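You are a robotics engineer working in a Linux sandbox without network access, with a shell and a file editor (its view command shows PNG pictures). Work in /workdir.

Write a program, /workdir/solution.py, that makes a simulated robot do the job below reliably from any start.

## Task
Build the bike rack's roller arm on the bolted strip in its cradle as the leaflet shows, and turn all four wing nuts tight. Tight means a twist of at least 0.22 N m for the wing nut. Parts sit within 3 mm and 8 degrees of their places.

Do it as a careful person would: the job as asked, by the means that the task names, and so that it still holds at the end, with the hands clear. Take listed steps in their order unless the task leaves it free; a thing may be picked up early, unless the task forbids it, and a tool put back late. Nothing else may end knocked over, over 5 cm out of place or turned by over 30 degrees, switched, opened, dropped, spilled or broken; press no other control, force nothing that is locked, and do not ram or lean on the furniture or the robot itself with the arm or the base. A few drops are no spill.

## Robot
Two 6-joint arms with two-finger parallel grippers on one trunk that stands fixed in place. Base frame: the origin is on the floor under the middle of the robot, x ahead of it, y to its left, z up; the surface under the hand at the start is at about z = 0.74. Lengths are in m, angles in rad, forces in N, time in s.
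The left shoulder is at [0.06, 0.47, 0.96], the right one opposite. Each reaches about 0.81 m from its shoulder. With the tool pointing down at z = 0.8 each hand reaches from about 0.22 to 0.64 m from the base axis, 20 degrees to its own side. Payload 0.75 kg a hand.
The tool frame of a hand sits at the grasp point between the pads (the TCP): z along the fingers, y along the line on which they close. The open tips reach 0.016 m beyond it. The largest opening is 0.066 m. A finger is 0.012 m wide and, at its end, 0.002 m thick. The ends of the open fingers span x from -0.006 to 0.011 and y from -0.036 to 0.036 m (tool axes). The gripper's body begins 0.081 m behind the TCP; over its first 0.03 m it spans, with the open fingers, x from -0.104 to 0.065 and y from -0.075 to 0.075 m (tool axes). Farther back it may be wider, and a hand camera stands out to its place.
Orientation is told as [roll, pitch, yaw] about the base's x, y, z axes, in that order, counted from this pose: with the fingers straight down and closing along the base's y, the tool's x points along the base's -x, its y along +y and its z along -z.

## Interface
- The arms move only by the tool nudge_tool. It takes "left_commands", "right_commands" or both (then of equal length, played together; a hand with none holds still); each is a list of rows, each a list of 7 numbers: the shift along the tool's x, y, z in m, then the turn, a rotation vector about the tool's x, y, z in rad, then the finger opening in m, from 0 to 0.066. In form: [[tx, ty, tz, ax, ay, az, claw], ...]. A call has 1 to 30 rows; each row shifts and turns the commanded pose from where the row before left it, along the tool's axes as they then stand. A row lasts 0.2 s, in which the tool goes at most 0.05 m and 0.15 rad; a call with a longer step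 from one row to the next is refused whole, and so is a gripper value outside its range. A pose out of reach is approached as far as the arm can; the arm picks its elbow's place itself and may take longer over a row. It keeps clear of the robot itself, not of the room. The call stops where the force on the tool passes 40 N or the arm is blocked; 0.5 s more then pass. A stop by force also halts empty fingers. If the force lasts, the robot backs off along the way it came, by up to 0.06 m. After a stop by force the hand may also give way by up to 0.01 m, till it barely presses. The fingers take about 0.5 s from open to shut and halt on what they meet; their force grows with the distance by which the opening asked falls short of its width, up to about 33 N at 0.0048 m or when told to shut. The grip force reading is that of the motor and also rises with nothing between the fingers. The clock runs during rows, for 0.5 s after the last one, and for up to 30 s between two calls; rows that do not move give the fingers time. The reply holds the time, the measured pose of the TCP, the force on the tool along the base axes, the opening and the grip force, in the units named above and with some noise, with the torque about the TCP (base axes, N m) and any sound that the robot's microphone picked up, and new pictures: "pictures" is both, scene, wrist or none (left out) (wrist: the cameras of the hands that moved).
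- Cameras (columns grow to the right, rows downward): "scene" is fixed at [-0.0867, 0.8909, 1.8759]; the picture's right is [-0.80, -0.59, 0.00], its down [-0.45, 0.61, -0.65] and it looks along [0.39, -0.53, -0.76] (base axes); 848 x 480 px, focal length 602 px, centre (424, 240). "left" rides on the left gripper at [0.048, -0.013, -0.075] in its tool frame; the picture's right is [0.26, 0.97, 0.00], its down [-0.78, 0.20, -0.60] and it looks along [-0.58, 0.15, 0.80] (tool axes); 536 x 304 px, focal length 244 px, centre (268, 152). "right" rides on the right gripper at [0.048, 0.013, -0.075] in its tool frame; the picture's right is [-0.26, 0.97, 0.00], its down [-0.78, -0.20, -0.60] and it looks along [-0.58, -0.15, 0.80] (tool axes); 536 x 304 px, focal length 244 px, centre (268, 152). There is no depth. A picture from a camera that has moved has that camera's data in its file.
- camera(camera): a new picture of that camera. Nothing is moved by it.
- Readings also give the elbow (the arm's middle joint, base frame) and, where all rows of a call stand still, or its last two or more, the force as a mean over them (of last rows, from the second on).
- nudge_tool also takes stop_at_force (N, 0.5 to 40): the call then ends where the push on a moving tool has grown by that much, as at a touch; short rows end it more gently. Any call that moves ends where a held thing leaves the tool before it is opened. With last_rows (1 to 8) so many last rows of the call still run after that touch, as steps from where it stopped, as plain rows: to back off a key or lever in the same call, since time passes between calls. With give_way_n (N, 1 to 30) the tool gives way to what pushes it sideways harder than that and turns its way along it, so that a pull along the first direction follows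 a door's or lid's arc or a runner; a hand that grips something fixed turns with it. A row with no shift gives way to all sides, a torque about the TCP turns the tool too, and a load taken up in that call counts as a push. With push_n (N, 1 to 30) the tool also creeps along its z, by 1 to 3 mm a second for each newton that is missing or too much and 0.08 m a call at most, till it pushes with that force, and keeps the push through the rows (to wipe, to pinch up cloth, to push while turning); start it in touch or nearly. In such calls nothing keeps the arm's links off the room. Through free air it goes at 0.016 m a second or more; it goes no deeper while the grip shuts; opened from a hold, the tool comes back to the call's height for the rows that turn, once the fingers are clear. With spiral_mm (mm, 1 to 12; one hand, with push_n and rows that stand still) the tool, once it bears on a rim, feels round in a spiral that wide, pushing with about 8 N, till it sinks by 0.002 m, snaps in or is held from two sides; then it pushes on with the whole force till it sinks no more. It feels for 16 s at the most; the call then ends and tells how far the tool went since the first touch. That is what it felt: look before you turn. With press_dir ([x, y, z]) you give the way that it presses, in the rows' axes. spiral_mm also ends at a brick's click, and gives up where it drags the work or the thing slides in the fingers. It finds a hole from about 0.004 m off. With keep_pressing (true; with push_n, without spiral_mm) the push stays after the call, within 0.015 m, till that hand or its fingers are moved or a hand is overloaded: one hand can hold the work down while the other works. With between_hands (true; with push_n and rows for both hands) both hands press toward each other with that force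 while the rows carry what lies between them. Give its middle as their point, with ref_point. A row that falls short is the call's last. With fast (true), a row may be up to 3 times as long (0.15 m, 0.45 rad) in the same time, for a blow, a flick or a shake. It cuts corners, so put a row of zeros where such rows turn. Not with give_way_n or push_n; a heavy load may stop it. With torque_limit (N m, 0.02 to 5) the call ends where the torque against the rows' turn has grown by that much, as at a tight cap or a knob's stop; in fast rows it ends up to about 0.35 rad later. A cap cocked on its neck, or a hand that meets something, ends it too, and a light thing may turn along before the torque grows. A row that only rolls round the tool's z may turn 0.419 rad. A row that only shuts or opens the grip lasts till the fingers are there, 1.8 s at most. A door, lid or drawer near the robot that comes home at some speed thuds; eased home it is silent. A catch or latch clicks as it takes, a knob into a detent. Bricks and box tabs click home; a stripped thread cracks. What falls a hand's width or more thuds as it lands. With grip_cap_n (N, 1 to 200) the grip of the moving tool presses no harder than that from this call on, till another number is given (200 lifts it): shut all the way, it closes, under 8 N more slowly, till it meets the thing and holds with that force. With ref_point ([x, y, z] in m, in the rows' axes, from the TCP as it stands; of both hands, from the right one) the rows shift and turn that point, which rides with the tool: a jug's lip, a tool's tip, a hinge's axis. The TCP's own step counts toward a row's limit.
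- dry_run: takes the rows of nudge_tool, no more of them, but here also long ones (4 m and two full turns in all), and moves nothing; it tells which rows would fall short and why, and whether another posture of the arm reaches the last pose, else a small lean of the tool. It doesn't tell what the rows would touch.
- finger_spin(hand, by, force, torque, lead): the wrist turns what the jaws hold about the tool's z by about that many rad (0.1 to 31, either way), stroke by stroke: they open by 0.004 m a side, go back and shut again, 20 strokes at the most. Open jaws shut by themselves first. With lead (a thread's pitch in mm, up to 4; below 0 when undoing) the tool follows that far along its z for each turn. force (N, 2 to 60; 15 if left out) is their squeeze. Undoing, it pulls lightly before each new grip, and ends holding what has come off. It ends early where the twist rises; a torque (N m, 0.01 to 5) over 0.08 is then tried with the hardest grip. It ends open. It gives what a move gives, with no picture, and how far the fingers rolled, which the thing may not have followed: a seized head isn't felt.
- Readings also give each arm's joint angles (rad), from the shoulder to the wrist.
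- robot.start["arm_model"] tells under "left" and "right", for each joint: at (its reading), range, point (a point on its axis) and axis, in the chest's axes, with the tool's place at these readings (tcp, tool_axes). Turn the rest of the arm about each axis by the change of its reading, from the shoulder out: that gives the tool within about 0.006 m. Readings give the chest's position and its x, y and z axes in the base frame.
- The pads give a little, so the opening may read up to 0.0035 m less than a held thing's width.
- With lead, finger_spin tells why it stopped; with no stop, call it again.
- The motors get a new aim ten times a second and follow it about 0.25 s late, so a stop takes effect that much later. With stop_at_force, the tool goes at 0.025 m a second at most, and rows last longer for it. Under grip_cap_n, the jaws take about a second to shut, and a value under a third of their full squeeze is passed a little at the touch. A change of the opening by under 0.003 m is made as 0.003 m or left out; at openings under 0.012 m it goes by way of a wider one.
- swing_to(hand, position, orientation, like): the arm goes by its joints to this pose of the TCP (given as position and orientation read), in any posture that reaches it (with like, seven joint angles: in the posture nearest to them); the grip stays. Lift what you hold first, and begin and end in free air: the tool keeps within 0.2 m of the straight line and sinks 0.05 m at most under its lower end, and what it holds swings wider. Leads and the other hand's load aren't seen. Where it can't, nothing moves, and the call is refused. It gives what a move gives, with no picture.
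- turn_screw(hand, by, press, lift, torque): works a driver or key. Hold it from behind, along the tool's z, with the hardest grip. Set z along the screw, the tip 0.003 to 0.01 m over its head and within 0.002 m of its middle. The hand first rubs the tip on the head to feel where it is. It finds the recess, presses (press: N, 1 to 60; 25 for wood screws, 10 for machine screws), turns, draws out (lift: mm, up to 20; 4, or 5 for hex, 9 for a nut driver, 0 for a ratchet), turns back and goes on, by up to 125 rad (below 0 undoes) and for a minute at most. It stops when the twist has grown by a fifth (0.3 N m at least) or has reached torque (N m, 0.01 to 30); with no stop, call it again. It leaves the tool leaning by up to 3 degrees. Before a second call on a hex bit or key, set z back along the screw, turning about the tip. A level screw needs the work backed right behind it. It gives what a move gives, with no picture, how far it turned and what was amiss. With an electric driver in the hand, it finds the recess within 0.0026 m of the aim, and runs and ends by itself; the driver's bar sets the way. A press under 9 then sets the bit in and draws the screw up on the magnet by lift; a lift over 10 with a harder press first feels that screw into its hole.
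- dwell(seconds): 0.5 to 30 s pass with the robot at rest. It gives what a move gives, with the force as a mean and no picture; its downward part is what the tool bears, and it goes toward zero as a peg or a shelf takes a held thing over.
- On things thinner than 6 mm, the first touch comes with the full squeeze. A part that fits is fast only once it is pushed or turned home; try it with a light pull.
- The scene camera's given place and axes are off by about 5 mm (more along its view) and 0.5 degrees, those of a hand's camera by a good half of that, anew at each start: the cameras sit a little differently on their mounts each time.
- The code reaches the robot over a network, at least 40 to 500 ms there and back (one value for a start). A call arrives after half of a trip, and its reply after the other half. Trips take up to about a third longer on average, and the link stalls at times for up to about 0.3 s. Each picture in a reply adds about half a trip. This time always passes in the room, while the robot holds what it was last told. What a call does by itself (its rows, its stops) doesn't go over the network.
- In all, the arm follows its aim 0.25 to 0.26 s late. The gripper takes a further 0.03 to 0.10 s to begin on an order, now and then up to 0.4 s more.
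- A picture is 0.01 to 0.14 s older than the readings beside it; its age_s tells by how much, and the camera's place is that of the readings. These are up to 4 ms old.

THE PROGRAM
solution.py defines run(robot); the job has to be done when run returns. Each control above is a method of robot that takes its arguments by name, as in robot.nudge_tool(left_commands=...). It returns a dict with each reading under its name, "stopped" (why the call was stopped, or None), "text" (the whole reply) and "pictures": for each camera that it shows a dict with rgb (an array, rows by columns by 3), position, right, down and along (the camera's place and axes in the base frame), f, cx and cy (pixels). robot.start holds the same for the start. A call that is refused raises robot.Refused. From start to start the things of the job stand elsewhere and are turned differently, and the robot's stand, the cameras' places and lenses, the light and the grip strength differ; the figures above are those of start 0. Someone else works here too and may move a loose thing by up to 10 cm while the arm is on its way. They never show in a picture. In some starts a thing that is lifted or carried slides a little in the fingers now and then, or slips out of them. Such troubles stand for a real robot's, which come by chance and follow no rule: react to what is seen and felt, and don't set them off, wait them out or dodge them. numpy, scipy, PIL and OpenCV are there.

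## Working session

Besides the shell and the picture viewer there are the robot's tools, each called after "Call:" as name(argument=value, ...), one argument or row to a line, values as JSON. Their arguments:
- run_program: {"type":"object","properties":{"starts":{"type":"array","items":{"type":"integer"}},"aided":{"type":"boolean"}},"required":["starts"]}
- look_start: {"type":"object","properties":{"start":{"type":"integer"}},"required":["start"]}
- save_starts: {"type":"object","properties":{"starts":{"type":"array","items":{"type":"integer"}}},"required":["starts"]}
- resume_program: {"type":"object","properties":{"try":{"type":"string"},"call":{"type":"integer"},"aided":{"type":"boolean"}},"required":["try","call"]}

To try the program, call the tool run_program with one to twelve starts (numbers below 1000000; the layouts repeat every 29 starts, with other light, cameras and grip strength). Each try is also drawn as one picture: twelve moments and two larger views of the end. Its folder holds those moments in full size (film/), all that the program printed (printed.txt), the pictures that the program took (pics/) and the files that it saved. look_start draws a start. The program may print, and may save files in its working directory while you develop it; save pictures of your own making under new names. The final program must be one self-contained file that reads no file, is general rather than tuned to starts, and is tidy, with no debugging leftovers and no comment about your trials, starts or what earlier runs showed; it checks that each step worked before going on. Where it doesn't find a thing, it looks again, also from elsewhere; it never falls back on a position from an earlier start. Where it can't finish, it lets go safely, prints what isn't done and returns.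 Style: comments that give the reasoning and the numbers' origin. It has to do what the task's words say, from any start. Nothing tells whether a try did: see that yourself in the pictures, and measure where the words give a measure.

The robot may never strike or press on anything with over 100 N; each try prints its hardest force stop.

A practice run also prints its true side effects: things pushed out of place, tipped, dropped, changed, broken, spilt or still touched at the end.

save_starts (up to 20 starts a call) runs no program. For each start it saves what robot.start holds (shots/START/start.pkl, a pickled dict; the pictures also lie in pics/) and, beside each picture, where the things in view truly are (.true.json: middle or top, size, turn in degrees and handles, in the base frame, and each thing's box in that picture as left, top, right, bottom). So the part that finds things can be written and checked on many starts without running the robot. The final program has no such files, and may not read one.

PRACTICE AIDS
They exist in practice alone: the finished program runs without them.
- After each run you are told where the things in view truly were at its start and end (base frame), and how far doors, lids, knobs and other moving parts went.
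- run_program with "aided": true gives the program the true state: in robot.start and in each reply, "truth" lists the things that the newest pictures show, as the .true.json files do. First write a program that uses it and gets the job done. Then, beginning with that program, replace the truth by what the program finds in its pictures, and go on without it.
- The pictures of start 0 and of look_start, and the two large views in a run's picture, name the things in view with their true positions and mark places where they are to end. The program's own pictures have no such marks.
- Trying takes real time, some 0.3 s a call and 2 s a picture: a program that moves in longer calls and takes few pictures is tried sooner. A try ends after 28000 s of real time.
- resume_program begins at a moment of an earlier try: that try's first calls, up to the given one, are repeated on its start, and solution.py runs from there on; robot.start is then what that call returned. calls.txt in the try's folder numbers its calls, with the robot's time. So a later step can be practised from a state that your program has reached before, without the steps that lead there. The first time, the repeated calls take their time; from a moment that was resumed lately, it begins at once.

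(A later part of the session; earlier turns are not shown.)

```bash
cd /workdir; cat src/08_world.py src/09_plan.py
```

```text
# ---------------------------------------------------------------- the world and moves through it

def hand_skin():
    """Points all over one finger (shut, on the +y side) and over the rest of the left hand, in the tool's axes."""
    blade, knuckle = (Solid(hull) for hull in finger_hulls(0)[:2])
    fine, coarse = blade.skin(0.0035), blade.skin(0.008)
    finger = np.vstack([fine[fine[:, 2] > -0.008], coarse[coarse[:, 2] <= -0.008], knuckle.skin(0.011)])
    rail = box((-0.026, 0.026), (-0.075, 0.075), (-0.1, -0.079))
    bracket = box((-0.106, -0.028), (-0.024, 0.024), (-0.135, -0.095))
    camera = box((0.026, 0.065), (-0.025, -0.001), (-0.095, -0.068))
    body = np.vstack([solid.skin(0.011) for solid in (rail, bracket, camera)] + [prism(0.042, -0.23, -0.11, 12).skin(0.025)])
    return finger, body


FINGER_SKIN, PALM_SKIN = hand_skin()
SAFE_HEIGHT = 0.915         # above this, nothing but the leaflet is in the way


def hand_points(arm, opening, held=None):
    """The hand's points, and the margin for each: none at the fingertips, 7 mm where the model is rough."""
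    finger = FINGER_SKIN + [0, opening / 2, 0]
    points = np.vstack([finger, finger * [1, -1, 1], PALM_SKIN * [1, arm.sign, 1]])
    margin = np.interp(points[:, 2], [-0.08, -0.04, 0.005], [0.007, 0.004, 0.0])
    if held is None:
        return points, margin
    return np.vstack([points, held.pose.out(held.kind.skin)]), np.r_[margin, np.zeros(len(held.kind.skin))]


@functools.cache
def fingers_shape(width):
    return Shape([Solid(hull) for hull in finger_hulls(width)], spacing=1)


def backed(pose, distance):
    """A tool pose drawn back along its fingers."""
    return pose.shifted(-np.asarray(distance)[..., None] * pose.z)


def parking(arm):
    """Out of the other arm's way, near its own shoulder."""
    return Pose((0.25, 0.45 * arm.sign, 1.05), TOOL_DOWN)


class World:
    """What is known to stand where."""

    def __init__(self, arms, bench):
        self.arms, self.bench = arms, bench
        self.bolted = Body(BOLTED_SHAPE, bench.frame(CRADLE))
        self.cradle = Body(CRADLE_SHAPE, bench.frame(CRADLE))
        self.rest = Body(REST_SHAPE, bench.frame(SPARE))
        self.top_strip = Body(STRIP_SHAPE, bench.frame(SPARE).shifted([0, 0, 0.7685]))
        self.boards = [Body(BOARD_SHAPE, bench.frame(board)) for board in (LEFT_BOARD, RIGHT_BOARD)]
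        self.others = [Body(STAND_SHAPE, Pose())]
        self.loose = []
        self.stacks = [[] for _ in BOLT_Y]
        self.strip_on = False

    def bodies(self, but=()):
        found = [self.bolted, self.cradle, self.rest, self.top_strip] + self.boards + self.others + self.loose + sum(self.stacks, [])
        return [body for body in found if body not in but]

    def bolt(self, index):
        """The pose of a bolt's top."""
        return self.bolted.pose @ Pose((0, BOLT_Y[index], BOLT_TOP))

    def seat(self, index, kind):
        """The height at which the next part's underside comes to rest. A nut first rests on the thread's start, 7 mm under the tip."""
        return BOLT_TIP - 0.007 if kind is NUT else STRIP_TOP + sum(part.kind.length for part in self.stacks[index])

    def floor(self, points):
        """The height of the table or board under points."""
        on_board = np.any([(np.abs(board.pose.into(points)[..., :2]) < (0.14, 0.0625)).all(-1) for board in self.boards], 0)
        return np.where(on_board, BOARD_TOP, TABLE)

    def on_floor(self, tools, opening):
        """Tool poses raised until no fingertip is in the table or a board, and by how much."""
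        tips = tools.out([[x, way * (opening / 2 + y), 0.016] for x in (-0.0016, 0.008) for y in (0, 0.0028) for way in (1, -1)])
        rise = np.maximum((self.floor(tips) - tips[..., 2]).max(-1), 0)
        return tools.shifted(rise[..., None] * UP), rise

    def free_spots(self, room):
        """Points of the table in front of the cradle with this much room round them."""
        points = self.cradle.pose.out([[x, y, TABLE] for x in (-0.11, -0.16) for y in np.arange(-0.3, 0.31, 0.05)])
        return points[np.min([body.gap(points + 0.005 * UP, 0.1) for body in self.bodies()], 0) > room]

    def clearance(self, arm, poses, opening, held=None, but=(), cap=0.03):
        """For each tool pose, the least distance between the hand (with what it holds) and anything else."""
        points, margin = hand_points(arm, opening, held)
        flat = poses.out(points).reshape(-1, 3)
        gap = np.minimum(flat[:, 2] - TABLE, cap)
        for body in self.bodies(but) + [Body(HAND_BULK, other.pose) for other in self.arms if other is not arm]:
            gap = np.minimum(gap, body.gap(flat, cap))
        return (gap.reshape(-1, len(points)) - margin).min(1)

    def is_clear(self, arm, path):
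        """Whether a path of motor angles keeps 15 mm from everything, or at least draws away from tight ends."""
        fine = np.vstack([np.linspace(a, b, 3, endpoint=False) for a, b in zip(path[:-1], path[1:])] + [path[-1:]])
        poses = arm.true_pose(fine)
        gaps = self.clearance(arm, poses, arm.width, arm.held)
        gone = np.r_[0, np.cumsum(norm(np.diff(poses.p, axis=0)))]
        wanted = np.minimum(np.minimum(gaps[0] + 0.2 * gone, gaps[-1] + 0.2 * (gone[-1] - gone)), 0.015)
        return (gaps > wanted - 0.002).all()

    def raised(self, arm, pose):
        """The motor angles along the straight way up from a pose, until the hand is over the bolts."""
        rise = max(SAFE_HEIGHT - pose.out(hand_points(arm, arm.width, arm.held)[0])[:, 2].min(), 0)
        heights = np.linspace(0, rise, int(rise / 0.025) + 2)
        return np.clip(arm.motors_for(pose.shifted(heights[:, None] * UP)), JOINT_LOW - 0.12, JOINT_HIGH + 0.05)

    def go(self, arm, goal):
        """Takes the tool to a pose: directly if that way is clear, else up, across and down."""
        direct = arm.joint_path(arm.q, arm.motors_for(goal))
        legs = [direct]
        if not self.is_clear(arm, np.vstack([arm.q, direct])):
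            up, down = self.raised(arm, arm.pose), self.raised(arm, goal)[::-1]
            for pull in np.arange(0, 0.91, 0.15):
                # Leaning the shoulder back lifts the hand; the bend fades out toward both ends.
                across = arm.joint_path(up[-1], down[0])
                across = np.linspace(up[-1], down[0], len(across) + 1 + int(20 * pull))
                across[:, 1] = np.maximum(across[:, 1] - pull * np.sin(np.linspace(0, np.pi, len(across))) ** 0.7, JOINT_LOW[1])
                if self.is_clear(arm, across):
                    break
            else:
                raise Trouble("no clear way for the arm")
            legs = [leg[1:] for leg in (up, across, down) if np.abs(leg[-1] - leg[0]).max() > 1e-4]
        for leg in legs:
            arm.follow(leg)

    def park(self, arm):
        if norm(arm.pose.p - parking(arm).p) > 0.04:
            self.go(arm, parking(arm))


# ---------------------------------------------------------------- choosing grasps

PAD_X = 0.003           # the middle of the fingertips, along the tool's x
NO_WAY = np.inf         # the cost of what can't be done
PUT_DOWN = 1.2          # the cost of putting a part down on the way; a grasp without any drawback costs 0
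# Where a nut can be pinched, in its axes: the middle, the way its hub or wing runs, and the width there.
PINCHES = [((0, 0, -0.0063), (0, 1, 0), 0.016)] + [((0, way * 0.0125, 0), (0, way * 0.56, 0.83), 0.01) for way in (1, -1)]


def opening_for(width):
    return min(width + 0.012, OPEN)


def lean_of(poses):
    return angle_between(poses.z, -UP)


def pad_margin(points):
    """How far inside a fingertip's outline points of the tool's axes lie."""
    x, back = points[..., 0], 0.0157 - points[..., 2]
    return np.min([back, 0.008 + 0.2 * back - x, x + 0.0016 + 0.36 * back], 0)


def wing_cost(grasps):
    """The more of both wing tips the pads cover, the firmer a nut sits in them."""
    tips = [[x, way * 0.0193, z] for way in (1, -1) for x in (-0.001, 0.001) for z in np.linspace(0.002, 0.008, 5)]
    covered = ramp(pad_margin(grasps.inv().out(tips)), -0.0005, 0.002).reshape(-1, 2, 10).mean(2).min(1)
    return np.where(covered > 0.3, 2 * (1 - covered) ** 2 + 0.5 * np.abs(grasps.R[:, 0, 1]), NO_WAY)


def reach_cost(arm, poses, rise):
    """What it costs an arm to work at these poses and to rise from them: nothing while its joints are well inside their limits."""
    low, high = (arm.inverse(poses.shifted(height * UP)) - arm.error[:6] for height in (0, rise))
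    room = np.minimum(joint_room(low), joint_room(high) + 0.08)
    smooth = np.abs(high - low)[..., 3] < 0.9
    return np.where((room > 0.02) & smooth, 4 * np.maximum(0.22 - room, 0), NO_WAY)


def table_cost(arm, tools):
    """The same for poses near the table, where upright fingers that close level are best."""
    cost = reach_cost(arm, tools, 0.1) + 0.8 * lean_of(tools) ** 2 + 2 * tools.R[..., 2, 1] ** 2
    return np.where(arm.room(backed(tools, 0.045)) > 0, cost, NO_WAY)


def resting(kind, foot, turned):
    """The pose of a part with these axes that touches a level surface, its middle over a point of it."""
    return Pose(foot - (kind.shape.corners @ turned[2]).min() * UP, turned)


class Grasps:
    """All ways to hold a kind of part, as tool poses in the part's axes. The fingers always close across the
    hole's axis, so that the hole stays free; a nut is held by its wing tips. A `style` is a lean of the fingers
    against that axis with a place of the pads on the part. Turns of the part multiply each style."""

    def __init__(self, kind):
        end = kind.length / 2
        # A hold: the height on the part, the place on the pads (the tool's x and z) that meets it there, and a cost.
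        if kind is NUT:
            holds = [(0.005, PAD_X + x, z, 0.0) for x in (-0.0025, 0, 0.0025) for z in (0.0125, 0.0095, 0.0065)]
        elif end < 0.01:
            holds = [(0.0, PAD_X, 0.0135, 0.3), (0.0, PAD_X, 0.0105, 0.0)]
        else:
            upper = max(end - 0.014, 0.0)
            holds = [(upper, PAD_X, 0.002, 0.0), (upper, PAD_X, 0.008, 0.15), (upper, PAD_X, 0.012, 0.7), (end - 0.008, PAD_X, 0.008, 0.35)]
        lean, height, x, z, cost = np.array([(a, *hold) for a in np.radians(np.arange(-120, 121, 7.5)) for hold in holds]).T
        tool = about(1, -lean) @ TOOL_DOWN
        self.styles = Pose(height[:, None] * UP - apply(tool, np.c_[x, 0 * x, z]), tool)
        if kind is NUT:     # friction holds a nut whose wings are askew by 10 degrees
            turns = about(2, np.add.outer([0, np.pi], [-0.17, 0, 0.17]).ravel())
        else:
            turns = about(2, np.linspace(0, 2 * np.pi, 8 if kind.sides == 8 else 36, endpoint=False))
            turns = np.vstack([turns, about(0, np.pi) @ turns])
        self.style, which = (index.ravel() for index in np.indices((len(lean), len(turns))))
        self.turn = turns[which]
        self.poses = Pose(np.zeros(3), self.turn) @ self.styles[self.style]
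        self.cost = cost[self.style]


GRASPS = {kind: Grasps(kind) for kind in (WASHER, ROLLER, PULLEY, SHORT, LONG, NUT)}


class Move:
    """A part with the arm that takes it, the grasp (the tool's pose in the part's axes), the width that the fingers
    close on, and the pose at which it is put down (None: on the bolt)."""

    def __init__(self, cost, part=None, arm=None, grasp=None, width=None, stop=None):
        self.cost, self.part, self.arm, self.grasp, self.width, self.stop = cost, part, arm, grasp, width, stop


class Planner:
    """Weighs the ways to get a part of one kind from where it lies onto a bolt."""

    def __init__(self, world, kind, index):
        self.world, self.kind, self.index, self.grasps = world, kind, index, GRASPS[kind]
        self.style_cost = functools.cache(lambda arm, style: self.setting(arm, self.grasps.styles[style], 4)[0])
        self.least_cost = functools.cache(lambda arm: self.hovers(arm, self.grasps.styles[:, None])[1].min(1))

    def options(self, arm, pose):
        """The grasps that an arm can reach on a part lying at this pose: their numbers, the tool's poses, and a first cost."""
        index = np.flatnonzero(self.grasps.poses.z @ pose.R[2] < -0.5)
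        tools, short = self.world.on_floor(pose @ self.grasps.poses[index], opening_for(self.kind.width))
        cost = table_cost(arm, tools) + self.grasps.cost[index] + (wing_cost(pose.inv() @ tools) if self.kind is NUT else 300 * short)
        good = (cost < NO_WAY) & (short < (0.004 if self.kind is NUT else 0.001))
        return index[good], tools[good], cost[good]

    def hovers(self, arm, grasp):
        """The tool poses that hold the part over the bolt, all round it, with a first cost for each."""
        bolt = self.world.bolt(self.index).p
        tools = Pose((*bolt[:2], BOLT_TIP + self.kind.length / 2), about(2, np.arange(48) * np.pi / 24)) @ grasp
        # The camera has to look down at the strip to tell where the bolt is. A nut needs the best of views, as it sits on the tip only.
        sight = (tools.R @ arm.mount.z)[..., 2]
        cost = reach_cost(arm, tools.shifted(-0.008 * UP), 0.045) + 0.35 * lean_of(tools) ** 2 + 4 * np.maximum(sight + 0.35, 0)
        return tools, np.where((self.kind is NUT) & (lean_of(tools) > 0.7), NO_WAY, cost)

    def setting(self, arm, grasp, tries=8):
        """The best way to set the part, held by this grasp, on the bolt: its cost, the tool's axes, and the height
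        to which the part's underside can be lowered."""
        world, kind = self.world, self.kind
        seat = world.seat(self.index, kind)
        tools, cost = self.hovers(arm, grasp)
        drops = np.linspace(0, BOLT_TIP - seat, int((BOLT_TIP - seat) / 0.007) + 2)
        best = (NO_WAY, None, None)
        for k in np.argsort(cost)[:2 * tries:2]:
            if cost[k] >= best[0]:
                break
            down = tools[k].shifted(-drops[:, None] * UP)
            gap = np.minimum(world.clearance(arm, down, opening_for(kind.width)), world.clearance(arm, down, kind.width))
            free = np.logical_and.accumulate((gap > 0.003) & (arm.room(down) > 0)).sum()
            if free and drops[free - 1] >= min(0.018, drops[-1]):
                fall = drops[-1] - drops[free - 1]
                total = cost[k] + 15 * max(fall - 0.02, 0)
                if total < best[0]:
                    best = (total, tools.R[k], seat + fall)
        return best

    def crowding(self, arm, part, tools, width):
        """The cost of what stands near the hand at these poses on a part, and on its way to them."""
        world, wide = self.world, opening_for(width)
        cost = np.where(world.clearance(arm, tools, wide, but=[part]) > -0.0005, 0.0, NO_WAY)
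        # The fingertips may touch the table. With the hand 4 mm higher, what is left near it stands beside it.
        lifted = tools.shifted(0.004 * UP)
        gap = np.full(len(cost), 0.01)
        for poses, opening, but in ((lifted, wide, []), (lifted, width, [part]), (backed(lifted, 0.015), wide, []),
                                    (backed(lifted, 0.04), wide, []), (lifted.shifted(0.02 * UP), wide, [part])):
            live = np.flatnonzero((cost < NO_WAY) & (gap > 0.0012))
            if len(live):
                gap[live] = np.minimum(gap[live], world.clearance(arm, poses[live], opening, but=but))
        return np.where(gap > 0.0012, cost + 250 * np.maximum(0.004 - gap, 0), NO_WAY)

    def direct(self, arm, part, limit):
        """The cheapest grasp on a part that also sets it on the bolt. The dear checks are made in order of promise."""
        index, tools, cost = self.options(arm, part.pose)
        style = self.grasps.style[index]
        bound = cost + self.least_cost(arm)[style]
        order, best = np.argsort(bound), Move(limit)
        for first in range(0, min(len(order), 800), 20):
            batch = order[first:first + 20]
            batch = batch[bound[batch] < best.cost]
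            if len(batch) == 0:
                break
            for k, crowded in zip(batch, self.crowding(arm, part, tools[batch], self.kind.width)):
                if bound[k] + crowded < best.cost and cost[k] + crowded + self.style_cost(arm, style[k]) < best.cost:
                    best = Move(cost[k] + crowded + self.style_cost(arm, style[k]), part, arm, part.pose.inv() @ tools[k], self.kind.width)
        return best

    def onward(self, pose):
        """A first cost of taking the part from this pose to the bolt."""
        options = [(arm, *self.options(arm, pose)) for arm in self.world.arms]
        return min((cost + self.least_cost(arm)[self.grasps.style[index]]).min(initial=NO_WAY) for arm, index, _, cost in options)

    def stops(self):
        """Poses on the free table at which a part can be put down, with the cost of going on from there."""
        kind, stops = self.kind, []
        yaws = about(2, np.arange(12) * np.pi / 6)
        for foot in self.world.free_spots(kind.shape.radius * 0.6 + 0.035):
            if kind is NUT:
                # A nut's weight is so low that it falls onto its foot from a tilt of up to 45 degrees.
                onward = min(self.onward(resting(kind, foot, yaw)) for yaw in yaws[:6:2])
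                stops += [(onward + extra, resting(kind, foot, yaw @ about(1, tilt)))
                          for yaw in yaws for tilt, extra in ((0, 0), (0.25, 0.05), (0.45, 0.3), (0.6, 0.9))]
            else:
                turns = [yaws[0]] + [yaw @ about(0, np.pi / 2) for yaw in yaws[:6] if kind.length > kind.width]
                stops += [(self.onward(pose), pose) for pose in (resting(kind, foot, turned) for turned in turns)]
        return sorted(stops, key=lambda stop: stop[0])

    def detour(self, arm, part, limit):
        """The cheapest move of a part to a place on the table from which the job goes on well."""
        kind, grasps, best = self.kind, self.grasps, Move(limit)
        index, tools, cost = self.options(arm, part.pose)
        few = np.argsort(cost)[:500]
        if len(few) == 0:
            return best
        cost[few] += self.crowding(arm, part, tools[few], kind.width)
        # Only the style matters for putting down, so the cheapest grasp of each will do.
        pick, pick_cost = np.zeros(len(grasps.styles.p), int), np.full(len(grasps.styles.p), NO_WAY)
        for k in few[np.argsort(-cost[few])]:
            pick[grasps.style[index[k]]], pick_cost[grasps.style[index[k]]] = k, cost[k] + PUT_DOWN
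        for onward, pose in self.stops:
            if onward + pick_cost.min() >= best.cost:
                break
            down, down_tools, down_cost = self.options(arm, pose)
            # Putting down needs less care than taking, so it counts half.
            total = onward + pick_cost[grasps.style[down]] + 0.5 * down_cost
            batch = np.argsort(total)[:12]
            batch = batch[total[batch] < best.cost]
            if len(batch):
                total = total[batch] + 0.5 * self.crowding(arm, Part(kind, pose), down_tools[batch].shifted(0.002 * UP), kind.width)
                if total.min() < best.cost:
                    put = down[batch[total.argmin()]]
                    take = pick[grasps.style[put]]
                    best = Move(total.min(), part, arm, part.pose.inv() @ tools[take], kind.width,
                                pose @ Pose(R=grasps.turn[put] @ grasps.turn[index[take]].T))
        return best

    def rescue(self, arm, nut, limit):
        """A nut that lies against a peg or over a board's edge can't be taken by its wing tips.
        It is pinched by its hub or by one wing and laid on the free table."""
        world, best = self.world, Move(limit)
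        leans = np.radians(np.arange(-40, 41, 10))
        for middle, along, width in PINCHES if self.kind is NUT else ():
            level = axes(-UP, np.outer([1, -1], np.cross(UP, nut.pose.R @ along)))
            turns = (level[:, None, None] @ about(1, leans)[:, None] @ about(0, leans[2:-2])).reshape(-1, 3, 3)
            point = nut.pose.out(middle)
            pads = [[PAD_X + x, 0, z] for x in (-0.002, 0, 0.002) for z in (0.01, 0.013)]
            tools = Pose(np.vstack([point - apply(turns, pad) for pad in pads]), np.vstack([turns] * len(pads)))
            tools = world.on_floor(tools, opening_for(width))[0]
            # Two more moves follow this one. The hub is the surer hold.
            cost = 2 * PUT_DOWN + 0.7 + 80 * (0.016 - width) + table_cost(arm, tools) + 250 * np.maximum(0.004 - pad_margin(tools.inv().out([point])[:, 0]), 0)
            few = np.argsort(cost)[:120]
            cost = cost[few] + self.crowding(arm, nut, tools[few], width)
            if cost.min() < best.cost:
                best = Move(cost.min(), nut, arm, nut.pose.inv() @ tools[few[cost.argmin()]], width)
        if best.part:
            upright = axes(-UP, (nut.pose @ best.grasp).R[:, 1]) @ best.grasp.R.T
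            stops = [resting(NUT, foot, about(2, yaw) @ upright) for foot in world.free_spots(0.05) for yaw in np.arange(8) * np.pi / 4]
            cost = [table_cost(arm, stop @ best.grasp) + abs(norm(stop.p - arm.shoulder) - 0.47) for stop in stops]
            if min(cost, default=NO_WAY) == NO_WAY:
                return Move(limit)
            best.stop = stops[np.argmin(cost)]
        return best

    def plan(self, parts):
        """Chooses one of these parts, an arm and a grasp. If no arm can bring it to the bolt well in one go,
        it also chooses a pose on the table at which the part is to be put down first."""
        best = Move(NO_WAY)
        for way, least in ((self.direct, 0), (self.rescue, 3.1), (self.detour, 2.0)):
            for part, arm in sorted(((part, arm) for part in parts for arm in self.world.arms),
                                    key=lambda pair: norm(pair[0].pose.p - pair[1].shoulder)):
                if best.cost > least + part.failures:
                    move = way(arm, part, best.cost - part.failures)
                    if move.part:
                        best, move.cost = move, move.cost + part.failures
        return best
```

```bash
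cd /workdir; cat src/11_work.py src/12_strip.py; cat exp/log.py exp/common.py exp/e14.py; cat t36.py
```

```text
# ---------------------------------------------------------------- taking parts and setting them on bolts

SUPPLY = {WASHER: 4, ROLLER: 2, SHORT: 2, PULLEY: 1, LONG: 1, NUT: 4}
APPROACH = 0.045        # the last look at a part is from this far short of the grasp


def upright(pose):
    """The pose turned about its own place until its z is plumb, with the same end up."""
    return Pose(pose.p, axes(np.sign(pose.z[2] + 1e-9) * UP, pose.R[:, 1]) if abs(pose.R[2, 1]) < 0.9 else axes(UP, np.cross(UP, pose.R[:, 0])))


class Fitter:
    """The steps with single parts. Each one looks before it acts and checks afterward."""

    def __init__(self, world):
        self.world = world

    def make_way(self, arm):
        for other in self.world.arms:
            if other is not arm:
                self.world.park(other)

    def tour(self, arm, sights, distance):
        """Views of points, each with the hand's facing and tilt. Those that the arm can't take safely are left out."""
        world, views = self.world, []
        self.make_way(arm)
        for point, facing, tilt in sights:
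            pose = look_pose(arm, point, facing, distance, tilt, lowest=0.82)
            if pose and world.clearance(arm, pose[None], OPEN)[0] > 0.02:
                arm.opening = OPEN
                world.go(arm, pose)
                views.append(look(arm))
        return views

    def settle(self, part):
        """Takes out what a fit adds to a part that plainly stands or lies on the table or a board."""
        pose = part.pose
        if abs(pose.z[2]) > 0.99:
            pose = upright(pose)
        elif abs(pose.z[2]) < 0.1:
            pose = Pose(pose.p, axes(pose.z * [1, 1, 0], pose.R[:, 1]))
        skin = pose.out(part.kind.skin)
        under = (skin[:, 2] - self.world.floor(skin)).min()
        part.pose = pose.shifted(-under * UP) if under < 0.0025 else pose
        return part

    def find(self, kind, views, middle, reach):
        """Adds the parts of a kind that these views show and that aren't known yet."""
        world = self.world
        if views:
            world.bench.adjust(views, (4, 2), (CRADLE, LEFT_BOARD, RIGHT_BOARD), arms=False, moved=())
            wanted = dict.fromkeys(SUPPLY, 0) | {kind: self.missing(kind)}
            world.loose += map(self.settle, Search(world, views).parts(wanted, middle, reach, world.loose))

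    def missing(self, kind):
        return SUPPLY[kind] - sum(part.kind is kind for part in self.world.loose + sum(self.world.stacks, []))

    def seek_near(self, kind, point):
        """Looks round a place where a part was last seen."""
        arm = min(self.world.arms, key=lambda arm: norm(arm.shoulder - point))
        sights = [(np.r_[point[:2] + (x, y), 0.755], facing, 0) for x, y, facing in
                  ((-0.07, 0, 0), (0.05, 0, 0), (0, 0.05, -1.2 * arm.sign), (0, -0.05, 0.9 * arm.sign))]
        self.find(kind, self.tour(arm, sights, 0.25), point, (0.15, 0.15))

    def seek_everywhere(self, kind):
        middle = self.world.cradle.pose.p
        for arm in self.world.arms:
            if self.missing(kind):
                sights = [(middle + (x, arm.sign * y, 0.755), -0.5 * arm.sign * (k % 2), 0) for k, y in enumerate((0.56, 0.44, 0.32, 0.2, 0.06))
                          for x in (-0.17, -0.06, 0.06, 0.17)[::1 - 2 * (k % 2)]]
                self.find(kind, self.tour(arm, sights, 0.25), middle + (0, 0.33 * arm.sign, 0), (0.27, 0.36))

    def recognise(self, part, view):
        """Fits a loose part to a close view. Tells whether it is there."""
        kind, search = part.kind, Search(self.world, [view])
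        others = [other for other in self.world.loose if other is not part and norm(other.pose.p - part.pose.p) < 0.1]
        unsure = [slide(0.003), slide(0.0007, [UP]), twist(0.12), twist(0.06, np.eye(3)[:2])]
        fits = [Fit(part, [view], unsure, others)]
        if kind is NUT or search.judge(kind, fits[0], [view]) < 0.5:        # it may lie otherwise than was thought
            rival = Search(self.world, [view] + part.views).part_at(kind, part.pose.p, others)
            fits += [Fit(rival, [view], unsure, others)] if rival else []
        scores = [search.judge(kind, fit, [view]) - 0.03 * k for k, fit in enumerate(fits)]
        dbg("recognise", kind.name, scores=scores, shares=[fit.share for fit in fits], was=part.pose, now=[fit.pose for fit in fits])
        if max(scores) > 0.3:
            part.pose, part.views = fits[np.argmax(scores)].pose, [view] + part.views[:3]
            self.settle(part)
        return max(scores) > 0.3

    def check(self, part, view):
        """Whether a loose part is still there; if not, it is sought nearby."""
        if self.recognise(part, view):
            return True
        self.world.loose.remove(part)
        self.seek_near(part.kind, part.pose.p)
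        return False

    def take(self, move):
        """Picks a part up. Tells False if it turned out to lie otherwise, so that a new plan is needed."""
        world, part, arm, hands = self.world, move.part, move.arm, Hands(move.arm)
        planned, opening = part.pose @ move.grasp, opening_for(move.width)
        approach = backed(planned, APPROACH)
        self.make_way(arm)
        hands.grip(OPEN if world.clearance(arm, approach[None], OPEN)[0] > 0.008 else opening)
        world.go(arm, approach)
        if not self.check(part, look(arm)):
            return False
        tool = world.on_floor(part.pose @ move.grasp, opening)[0]
        if norm(tool.p - planned.p) > 0.005 or norm(turn_vector(tool.R @ planned.R.T)) > 0.2:
            part.failures += 0.1
            return False
        part.failures += 1
        hands.grip(opening)
        hands.creep([tool], tool.z)
        if world.on_floor(tool.shifted(-0.0015 * UP), opening)[1] > 0:      # the arm's height is unsure by that much, so feel for the table
            hands.press(0.003, [tool])
        off = tool.into(arm.pose.p)
        dbg("at grasp", off=off, tool=tool)
        if norm(off) > 0.005:
            hands.line([approach])
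            raise Trouble(f"the fingers met something on their way to a {part.kind.name}")
        hands.grip(0)
        dbg("closed", width=arm.width, expected=move.width)
        # The pads give by up to 3.5 mm; an eight-sided part is 3 mm wider over its corners.
        if not -0.0075 < arm.width - move.width < 0.004 or arm.width < 0.002:
            hands.grip(opening)
            hands.line([approach])
            raise Trouble(f"the fingers closed to {arm.width:.4f} m on a {part.kind.name}")
        world.loose.remove(part)
        held = arm.pose.inv() @ part.pose
        arm.held = Part(part.kind, Pose(held.p * [1, 0, 1] + move.grasp.inv().p * [0, 1, 0], move.grasp.R.T))
        arm.held.failures = part.failures - 1
        hands.shift(0.012 * UP, 0.006)
        hands.shift(0.03 * UP)
        return True

    def fit_held(self, arm, view, size=1.0):
        """Finds how the part sits in the fingers. They centre it and square it to their faces; it may slide and swivel between them."""
        held, tool = arm.held, view.tool
        body, (x, y, z) = Body(held.shape, tool @ held.pose), tool.R.T
        unsure = [slide(0.003 * size, [x, z]), slide(0.0004, [y]), twist(0.13 * size, [y]), twist(0.03, [x, z])]
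        if held.kind in STRIP_ENDS.values():      # both hands keep it level, but it may roll between the fingers
            x, y, z = body.pose.R.T
            unsure = [slide(0.003 * size, [y, z]), slide(0.0015 * size, [x]), twist(0.1 * size, [y]), twist(0.015, [x, z])]
        if held.kind.sides < 12:
            unsure.append(twist(0.15 * size, [body.pose.z]))
        fit = Fit(body, [view], unsure)
        dbg("held", held.kind.name, share=fit.share, count=fit.count, was=held.pose, now=tool.inv() @ fit.pose)
        if fit.share < 0.3 and size < 2.5:
            return self.fit_held(arm, view, 2.5)
        if fit.share < 0.3:
            raise Trouble(f"the {held.kind.name} is not to be seen in the fingers")
        held.pose = tool.inv() @ fit.pose

    def fit_bolt(self, index, view, guess, size):
        """The pose of a bolt's top as this view shows it."""
        world, arm = self.world, view.arm
        others = sum(world.stacks, []) + ([Body(arm.held.shape, view.tool @ arm.held.pose)] if arm.held else [])
        fit = Fit(Body(BOLT_SITES[world.strip_on][index], guess), [view], [slide(size), slide(0.6 * size, [UP]), twist(3 * size, np.eye(3))], others)
        dbg("bolt", index, share=fit.share, count=fit.count, was=guess, now=fit.pose)
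        return fit

    def bolt_in_sight(self, arm, tool, index):
        """How well the upper end of a bolt shows from a tool pose, past the fingers and what they hold."""
        if arm.room(tool) < -0.03 or self.world.clearance(arm, tool[None], arm.width, arm.held, [self.world.top_strip] * (arm.held.kind in STRIP_ENDS.values()))[0] < 0.005:
            return -NO_WAY
        camera = tool @ arm.true_mount()
        points = (self.world.bolt(index).p - np.linspace(0, 0.02, 5)[:, None, None] * UP + 0.005 * CORNERS[::2] * [1, 1, 0]).reshape(-1, 3)
        local = camera.into(points)
        seen = (np.abs(local[:, :2]) < local[:, 2:] * [1.0, 0.58]).all(1)
        for body in (Body(arm.held.shape, tool @ arm.held.pose), Body(fingers_shape(round(arm.width, 3)), tool)):
            seen &= ~body.hides(camera.p, points)
        return seen.mean() - norm(local[0])

    def thread(self, hands, indices, tool_axes):
        """Brings the hole under each hand over its bolt and presses it on. Gives the bolts' poses as the hands see them."""
        world, arms = self.world, hands.arms
        bolts = [world.bolt(index) for index in indices]

        def over(height):
            """The tools' poses with the part upright, its underside this high over the bolt's tip."""
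            return [upright(Pose(bolt.p + (BOLT_TIP - BOLT_TOP + height + arm.held.kind.length / 2) * UP, turned @ arm.held.pose.R)) @ arm.held.pose.inv()
                    for arm, bolt, turned in zip(arms, bolts, tool_axes)]

        def sight(held_size, bolt_size):
            for k, arm in enumerate(arms):
                view = look(arm)
                self.fit_held(arm, view, held_size)
                fit = self.fit_bolt(indices[k], view, bolts[k], bolt_size)
                bolts[k] = fit.pose if fit.share > 0.3 else bolts[k]

        for attempt in range(5):
            # Right over the bolt, the part hides its end, so the first look is from one side.
            sides = [far * heading(angle) for far in (0.03, 0.042) for angle in np.arange(12) * np.pi / 6]
            side = max(sides, key=lambda side: min(self.bolt_in_sight(arm, tool.shifted(side), index) for arm, tool, index in zip(arms, over(0.016), indices)) - 2 * norm(side))
            aside = [tool.shifted(side) for tool in over(0.018)]
            world.go(arms[0], aside[0]) if len(arms) == 1 else hands.line(aside, 0.015)
            sight(1.0, 0.002)
            hands.line(over(0.018), 0.012)
            hands.creep(over(0.008), -UP)
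            sight(0.4, 0.0007)
            hands.creep(over(0.003), -UP)
            dbg("before", off=[(arm.pose @ arm.held.pose).p - bolt.p for arm, bolt in zip(arms, bolts)])
            hands.press(0.014, over(0.003))
            depths = []
            for arm, bolt in zip(arms, bolts):
                self.fit_held(arm, look(arm))
                now = arm.pose @ arm.held.pose
                depth = bolt.p[2] + BOLT_TIP - BOLT_TOP - now.p[2] + arm.held.kind.length / 2
                dbg("pressed", arm.held.kind.name, depth=depth, off=now.p - bolt.p, tilt=angle_between(now.z, UP))
                depths.append(depth if angle_between(now.z, UP) < 0.25 and norm((now.p - bolt.p)[:2]) < 0.005 else 0)
            # A part that misses stops within 3 mm of the tip's height; a nut that fits, 7 mm under it.
            if min(depths) > 0.005:
                return bolts, min(depths)
            hands.shift(0.026 * UP, 0.008)
        raise Trouble(f"the {arms[0].held.kind.name} does not go onto its bolt")

    def set_on(self, arm, index):
        """Threads the held part on a bolt, lowers it and lets go."""
        world, held, hands, kind = self.world, arm.held, Hands(arm), arm.held.kind
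        ends = [held.pose] + [held.pose @ Pose(R=about(0, np.pi))] * (kind is not NUT)
        settings = [Planner(world, kind, index).setting(arm, end.inv()) for end in ends]
        end = np.argmin([setting[0] for setting in settings])
        cost, tool_axes, lowest = settings[end]
        if cost == NO_WAY:
            raise Trouble(f"the {kind.name} sits in the fingers so that it can't be set on its bolt")
        held.pose = ends[end]
        (bolt,), depth = self.thread(hands, [index], [tool_axes])
        if BOLT_TIP - depth > lowest + 0.003 and kind is not NUT:
            short = hands.lower(BOLT_TIP - depth - lowest - 0.001)
            dbg("lowered", off=short)
        seated = Pose(bolt.p + (world.seat(index, kind) + kind.length / 2 - BOLT_TOP) * UP, arm.pose.R @ held.pose.R)
        hands.grip(opening_for(kind.width))
        arm.held = None
        self.rise(arm, bolt.p[2] + 0.018)
        self.check_seat(arm, Part(kind, upright(seated)), index, bolt)

    def rise(self, arm, height):
        """Straight up, until the fingertips are at this height."""
        rise = height - arm.pose.out(hand_points(arm, arm.width)[0])[:, 2].min()
        Hands(arm).shift(max(rise, 0.005) * UP, 0.015)

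    def check_seat(self, arm, part, index, bolt):
        """Looks whether the part has come to rest where it belongs."""
        world = self.world
        Hands(arm).grip(OPEN)
        view = look(arm)
        others = world.stacks[index] + [world.bolted]
        fit = Fit(part, [view], [slide(0.001), slide(0.002, [UP]), twist(0.15), twist(0.02, np.eye(3)[:2])], others)
        dbg("seat", part.kind.name, share=fit.share, count=fit.count, was=part.pose, now=fit.pose)
        part.pose = fit.pose if part.kind is NUT else part.pose
        world.stacks[index].append(part)

    def put_down(self, arm, stop):
        """Lays the held part on the table, and looks how it has come to lie."""
        world, held, hands = self.world, arm.held, Hands(arm)
        kind, opening = held.kind, opening_for(arm.width + 0.002)
        tool = stop @ held.pose.inv()
        world.go(arm, tool.shifted(0.03 * UP))
        self.fit_held(arm, look(arm))
        # The tool keeps its planned axes and sinks until the part or a fingertip is on the table.
        tool = world.on_floor(resting(kind, stop.p * [1, 1, 0] + TABLE * UP, tool.R @ held.pose.R) @ held.pose.inv(), opening)[0]
        hands.creep([tool.shifted(0.004 * UP)], -UP)
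        hands.press(0.005)
        pose = arm.pose @ held.pose
        hands.grip(opening)
        arm.held = None
        if kind is NUT and pose.z[2] > 0.72:
            pose = upright(Pose(pose.out([0, 0, -0.011]) + 0.011 * UP, pose.R))
        part = Part(kind, resting(kind, pose.p * [1, 1, 0] + TABLE * UP, pose.R))
        part.failures = held.failures + 0.2
        world.loose.append(part)
        hands.line([backed(arm.pose, APPROACH).shifted(0.005 * UP)], 0.015)
        hands.grip(OPEN)
        self.check(part, look(arm))

    def bring(self, kind, index):
        """Gets a part of this kind onto a bolt."""
        world = self.world
        for attempt in range(14):
            if self.missing(kind):
                self.seek_everywhere(kind)
            move = Planner(world, kind, index).plan([part for part in world.loose if part.kind is kind])
            if move.part is None:
                raise Trouble(f"no {kind.name} is to be found within reach")
            dbg("move", kind.name, index, move.arm.side, cost=move.cost, at=move.part.pose, stop=move.stop, tool=move.part.pose @ move.grasp)
            if not self.take(move):
                continue
            if move.stop:
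                self.put_down(move.arm, move.stop)
                continue
            self.set_on(move.arm, index)
            return
        raise Trouble(f"a {kind.name} could not be set on its bolt")


# ---------------------------------------------------------------- the top strip

def strip_grasp(world, arm, index):
    """The best hold on one end of the top strip, as the tool's pose in that end's axes. The fingers close across its
    width, inward of the hole. They may lean along it; leaning across it, they hold it by two edges, which friction allows."""
    inward, along, across, flip = (np.ravel(a) for a in np.meshgrid(
        (0.024, 0.04, 0.06, 0.08), np.radians(np.arange(-50, 51, 10)), np.radians(np.arange(-20, 21, 5)), (-1, 1)))
    turned = about(1, across) @ about(0, along) @ about(2, flip * np.pi / 2) @ TOOL_DOWN
    grasps = Pose(np.outer(inward, (0, -arm.sign, 0)) - apply(turned, [PAD_X, 0, 0.008]), turned)
    lying = world.top_strip.pose @ Pose((0, BOLT_Y[index], 0)) @ grasps
    built = world.bolt(index).shifted((BUILT_TOP - STRIP[2] / 2 - BOLT_TOP) * UP) @ grasps
    # The camera should look steeply down at the hole, and have it well inside its picture.
    camera = grasps @ arm.mount
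    hole = camera.inv().p
    cost = (reach_cost(arm, lying, 0.14) + reach_cost(arm, built, 0.05) + 0.5 * along ** 2 + 8 * across ** 2 + 8 * inward
            + 3 * np.maximum(angle_between(camera.p, UP) - 0.5, 0) + 5 * np.maximum(np.abs(hole[:, 1] / hole[:, 2]) - 0.45, 0))
    opening, best = opening_for(STRIP[0] + 0.006), (NO_WAY, None)
    for k in np.argsort(cost):
        if cost[k] >= best[0]:
            break
        ways = (lying[k].shifted(np.arange(0, 0.15, 0.02)[:, None] * UP), backed(lying[k], [0.02, APPROACH]), built[k].shifted(np.arange(0, 0.05, 0.02)[:, None] * UP))
        gap = min(world.clearance(arm, poses, opening, but=[world.top_strip]).min() for poses in ways)
        total = cost[k] + 150 * max(0.01 - gap, 0)
        if gap > 0.003 and total < best[0] and arm.room(backed(lying[k], APPROACH)) > 0:
            best = (total, grasps[k])
    if best[1] is None:
        raise Trouble(f"the {arm.side} hand can't reach its end of the top strip")
    dbg("strip grasp", cost=best[0], grasp=best[1], turned=np.degrees(Rotation.from_matrix(best[1].R @ TOOL_DOWN).as_euler("zxy")))
    return best[1]


class StripFitter(Fitter):
    """The top strip goes over all four bolts at once, so it takes both hands."""

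    def take_strip(self):
        world, hands = self.world, Hands(*self.world.arms)
        grasps, ends = [strip_grasp(world, arm, index) for arm, index in zip(world.arms, STRIP_ENDS)], []
        hands.grip(OPEN)
        for arm, index, grasp in zip(world.arms, STRIP_ENDS, grasps):
            end = Part(STRIP_ENDS[index], world.top_strip.pose @ Pose((0, BOLT_Y[index], 0)))
            world.go(arm, backed(end.pose @ grasp, APPROACH))
            fit = Fit(end, [look(arm)], [slide(0.003), slide(0.001, [UP]), twist(0.01)], sum(world.stacks, []))
            dbg("strip end", share=fit.share, count=fit.count, was=end.pose, now=fit.pose)
            end.pose = fit.pose
            ends.append(end)
        tools = [end.pose @ grasp for end, grasp in zip(ends, grasps)]
        hands.grip(opening_for(STRIP[0] + 0.006))
        hands.creep(tools, [tool.z for tool in tools])
        hands.grip(0)
        dbg("closed", width=[arm.width for arm in world.arms], off=[tool.into(arm.pose.p) for tool, arm in zip(tools, world.arms)])
        for arm, end in zip(world.arms, ends):
            arm.held = Part(end.kind, arm.pose.inv() @ end.pose)
        hands.shift(0.02 * UP, 0.008)
        hands.shift((BOLT_TIP + 0.02 + STRIP[2] / 2 - world.top_strip.pose.p[2] - 0.02) * UP, 0.015)
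        return grasps

    def set_strip(self):
        world, hands = self.world, Hands(*self.world.arms)
        grasps = self.take_strip()
        bolts, depth = self.thread(hands, list(STRIP_ENDS), [world.bolted.pose.R @ grasp.R for grasp in grasps])
        short = hands.lower(BOLT_TIP - depth - BUILT_TOP + STRIP[2])
        dbg("lowered", off=short)
        hands.grip(opening_for(STRIP[0] + 0.006))
        for arm in world.arms:
            arm.held = None
        world.top_strip.pose = world.bolted.pose.shifted((BUILT_TOP - STRIP[2] / 2) * UP)
        world.strip_on = True
        for arm, index, bolt in zip(world.arms, STRIP_ENDS, bolts):
            self.rise(arm, BOLT_TIP + 0.02)
            Hands(arm).grip(OPEN)
            self.fit_bolt(index, look(arm), bolt, 0.002)


import pickle, time, traceback, sys
np.set_printoptions(precision=4, suppress=True, linewidth=200)
LOG = []; DBG = []; STATES = []
def plain(v):
    if isinstance(v, Pose): return ('pose', v.p.copy(), v.R.copy())
    if isinstance(v, (list, tuple)): return [plain(x) for x in v]
    return v
def dbg(tag, *a, **k):
    if tag == 'state': return STATES.append((len(LOG) - 1, a[1:], state_of(a[0])))
    DBG.append((len(LOG) - 1, tag, plain(a), {n: plain(v) for n, v in k.items()}))
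class Logged:
    def __init__(s, robot):
        s.r = robot; s.start = robot.start; s.Refused = robot.Refused; s.log = LOG; LOG.append(('start', {}, robot.start))
    def __getattr__(s, name):
        def call(**kw):
            r = getattr(s.r, name)(**kw); s.log.append((name, kw, r)); return r
        return call
    def dump(s):
        pickle.dump(s.log, open('log.pkl', 'wb')); pickle.dump((DBG, STATES), open('dbg.pkl', 'wb'))
_run = globals().get('run')
def run(robot):
    robot = Logged(robot)
    try: main(robot)
    except Exception: print(traceback.format_exc()[-900:])
    finally: robot.dump()
NAMED = {k.name: k for k in GRASPS}
def state_of(w):
    P = lambda p: (p.kind.name, p.pose.p, p.pose.R, p.failures)
    return dict(places=w.bench.places.copy(), bleed=w.bench.bleed.copy(), errors=[a.error.copy() for a in w.arms], loose=[P(p) for p in w.loose],
                stacks=[[P(p) for p in s] for s in w.stacks], top=(w.top_strip.pose.p, w.top_strip.pose.R), leaflet=(w.others[1].pose.p, w.others[1].pose.R),
                strip_on=w.strip_on, opening=[a.opening for a in w.arms], mounts=[(a.mount.p, a.mount.R) for a in w.arms],
                held=[P(a.held) if a.held and hasattr(a.held, 'kind') else None for a in w.arms])
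def world_of(S, arms):
    def P(t):
        p = Part(NAMED[t[0]], Pose(t[1], t[2])); p.failures = t[3]; return p
    for a, e, o, m, h in zip(arms, S['errors'], S['opening'], S['mounts'], S['held']): a.error = e; a.opening = o; a.mount = Pose(*m); a.held = P(h) if h else None
    B = Bench(arms); B.places = S['places']; B.bleed = S['bleed']; w = World(arms, B)
    w.loose = [P(t) for t in S['loose']]; w.stacks = [[P(t) for t in s] for s in S['stacks']]
    w.top_strip.pose = Pose(*S['top']); w.others.append(Body(LEAFLET_SHAPE, Pose(*S['leaflet']))); w.strip_on = S['strip_on']
    return w
def restore(robot, run, call):
    """call: index in that run's own log"""
    S = [s for c, _, s in pickle.load(open('/workdir/runs/%s/dbg.pkl' % run, 'rb'))[1] if c == call][-1]
    st = pickle.load(open('/workdir/shots/%s/start.pkl' % run.split('_start')[1], 'rb'))
    now = robot.start; robot.start = st
    arms = [Arm(robot, s) for s in ('left', 'right')]; robot.start = now
    for a in arms: a.read(now)
    return world_of(S, arms)
def mm(v): return np.round(np.array(v) * 1e3, 1)
def main(robot):
    arms=[Arm(robot,s) for s in('left','right')]
    world,views=survey(arms); F=StripFitter(world)
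    world.loose=[F.settle(p) for p in Search(world,views).parts(SUPPLY,world.cradle.pose.p,(.3,.63))]
    for kind,i in sum(STACKING,[]):
        dbg('state',world,kind.name,i)
        F.bring(kind,i)
    dbg('state',world,'stacked')
    F.set_strip()
    for a in arms: world.park(a)
    dbg('state',world,'strip')
from off import *
import sys
def dbg(t,*a,**k): out.append('%.1f %s %s'%(k['cost'],mm(k['grasp'].p[1]).round(),k['turned'].round()))
for s in map(int,sys.argv[1:]):
    arms,B,V,T=cal(s,False); W=World(arms,B); out=[]
    W.others.append(Body(LEAFLET_SHAPE,Pose(*pickle.load(open('cache/found%d.pkl'%s,'rb'))[1])))
    for kind,i in sum(STACKING,[]): W.stacks[i].append(Part(kind,Pose((*W.bolt(i).p[:2],W.seat(i,kind)+kind.length/2))))
    for a,i in zip(arms,(0,3)):
        try: strip_grasp(W,a,i)
        except Trouble as e: out.append('NO')
    print(s,B.places[0,:2].round(2),*out,sep=' | ')
```

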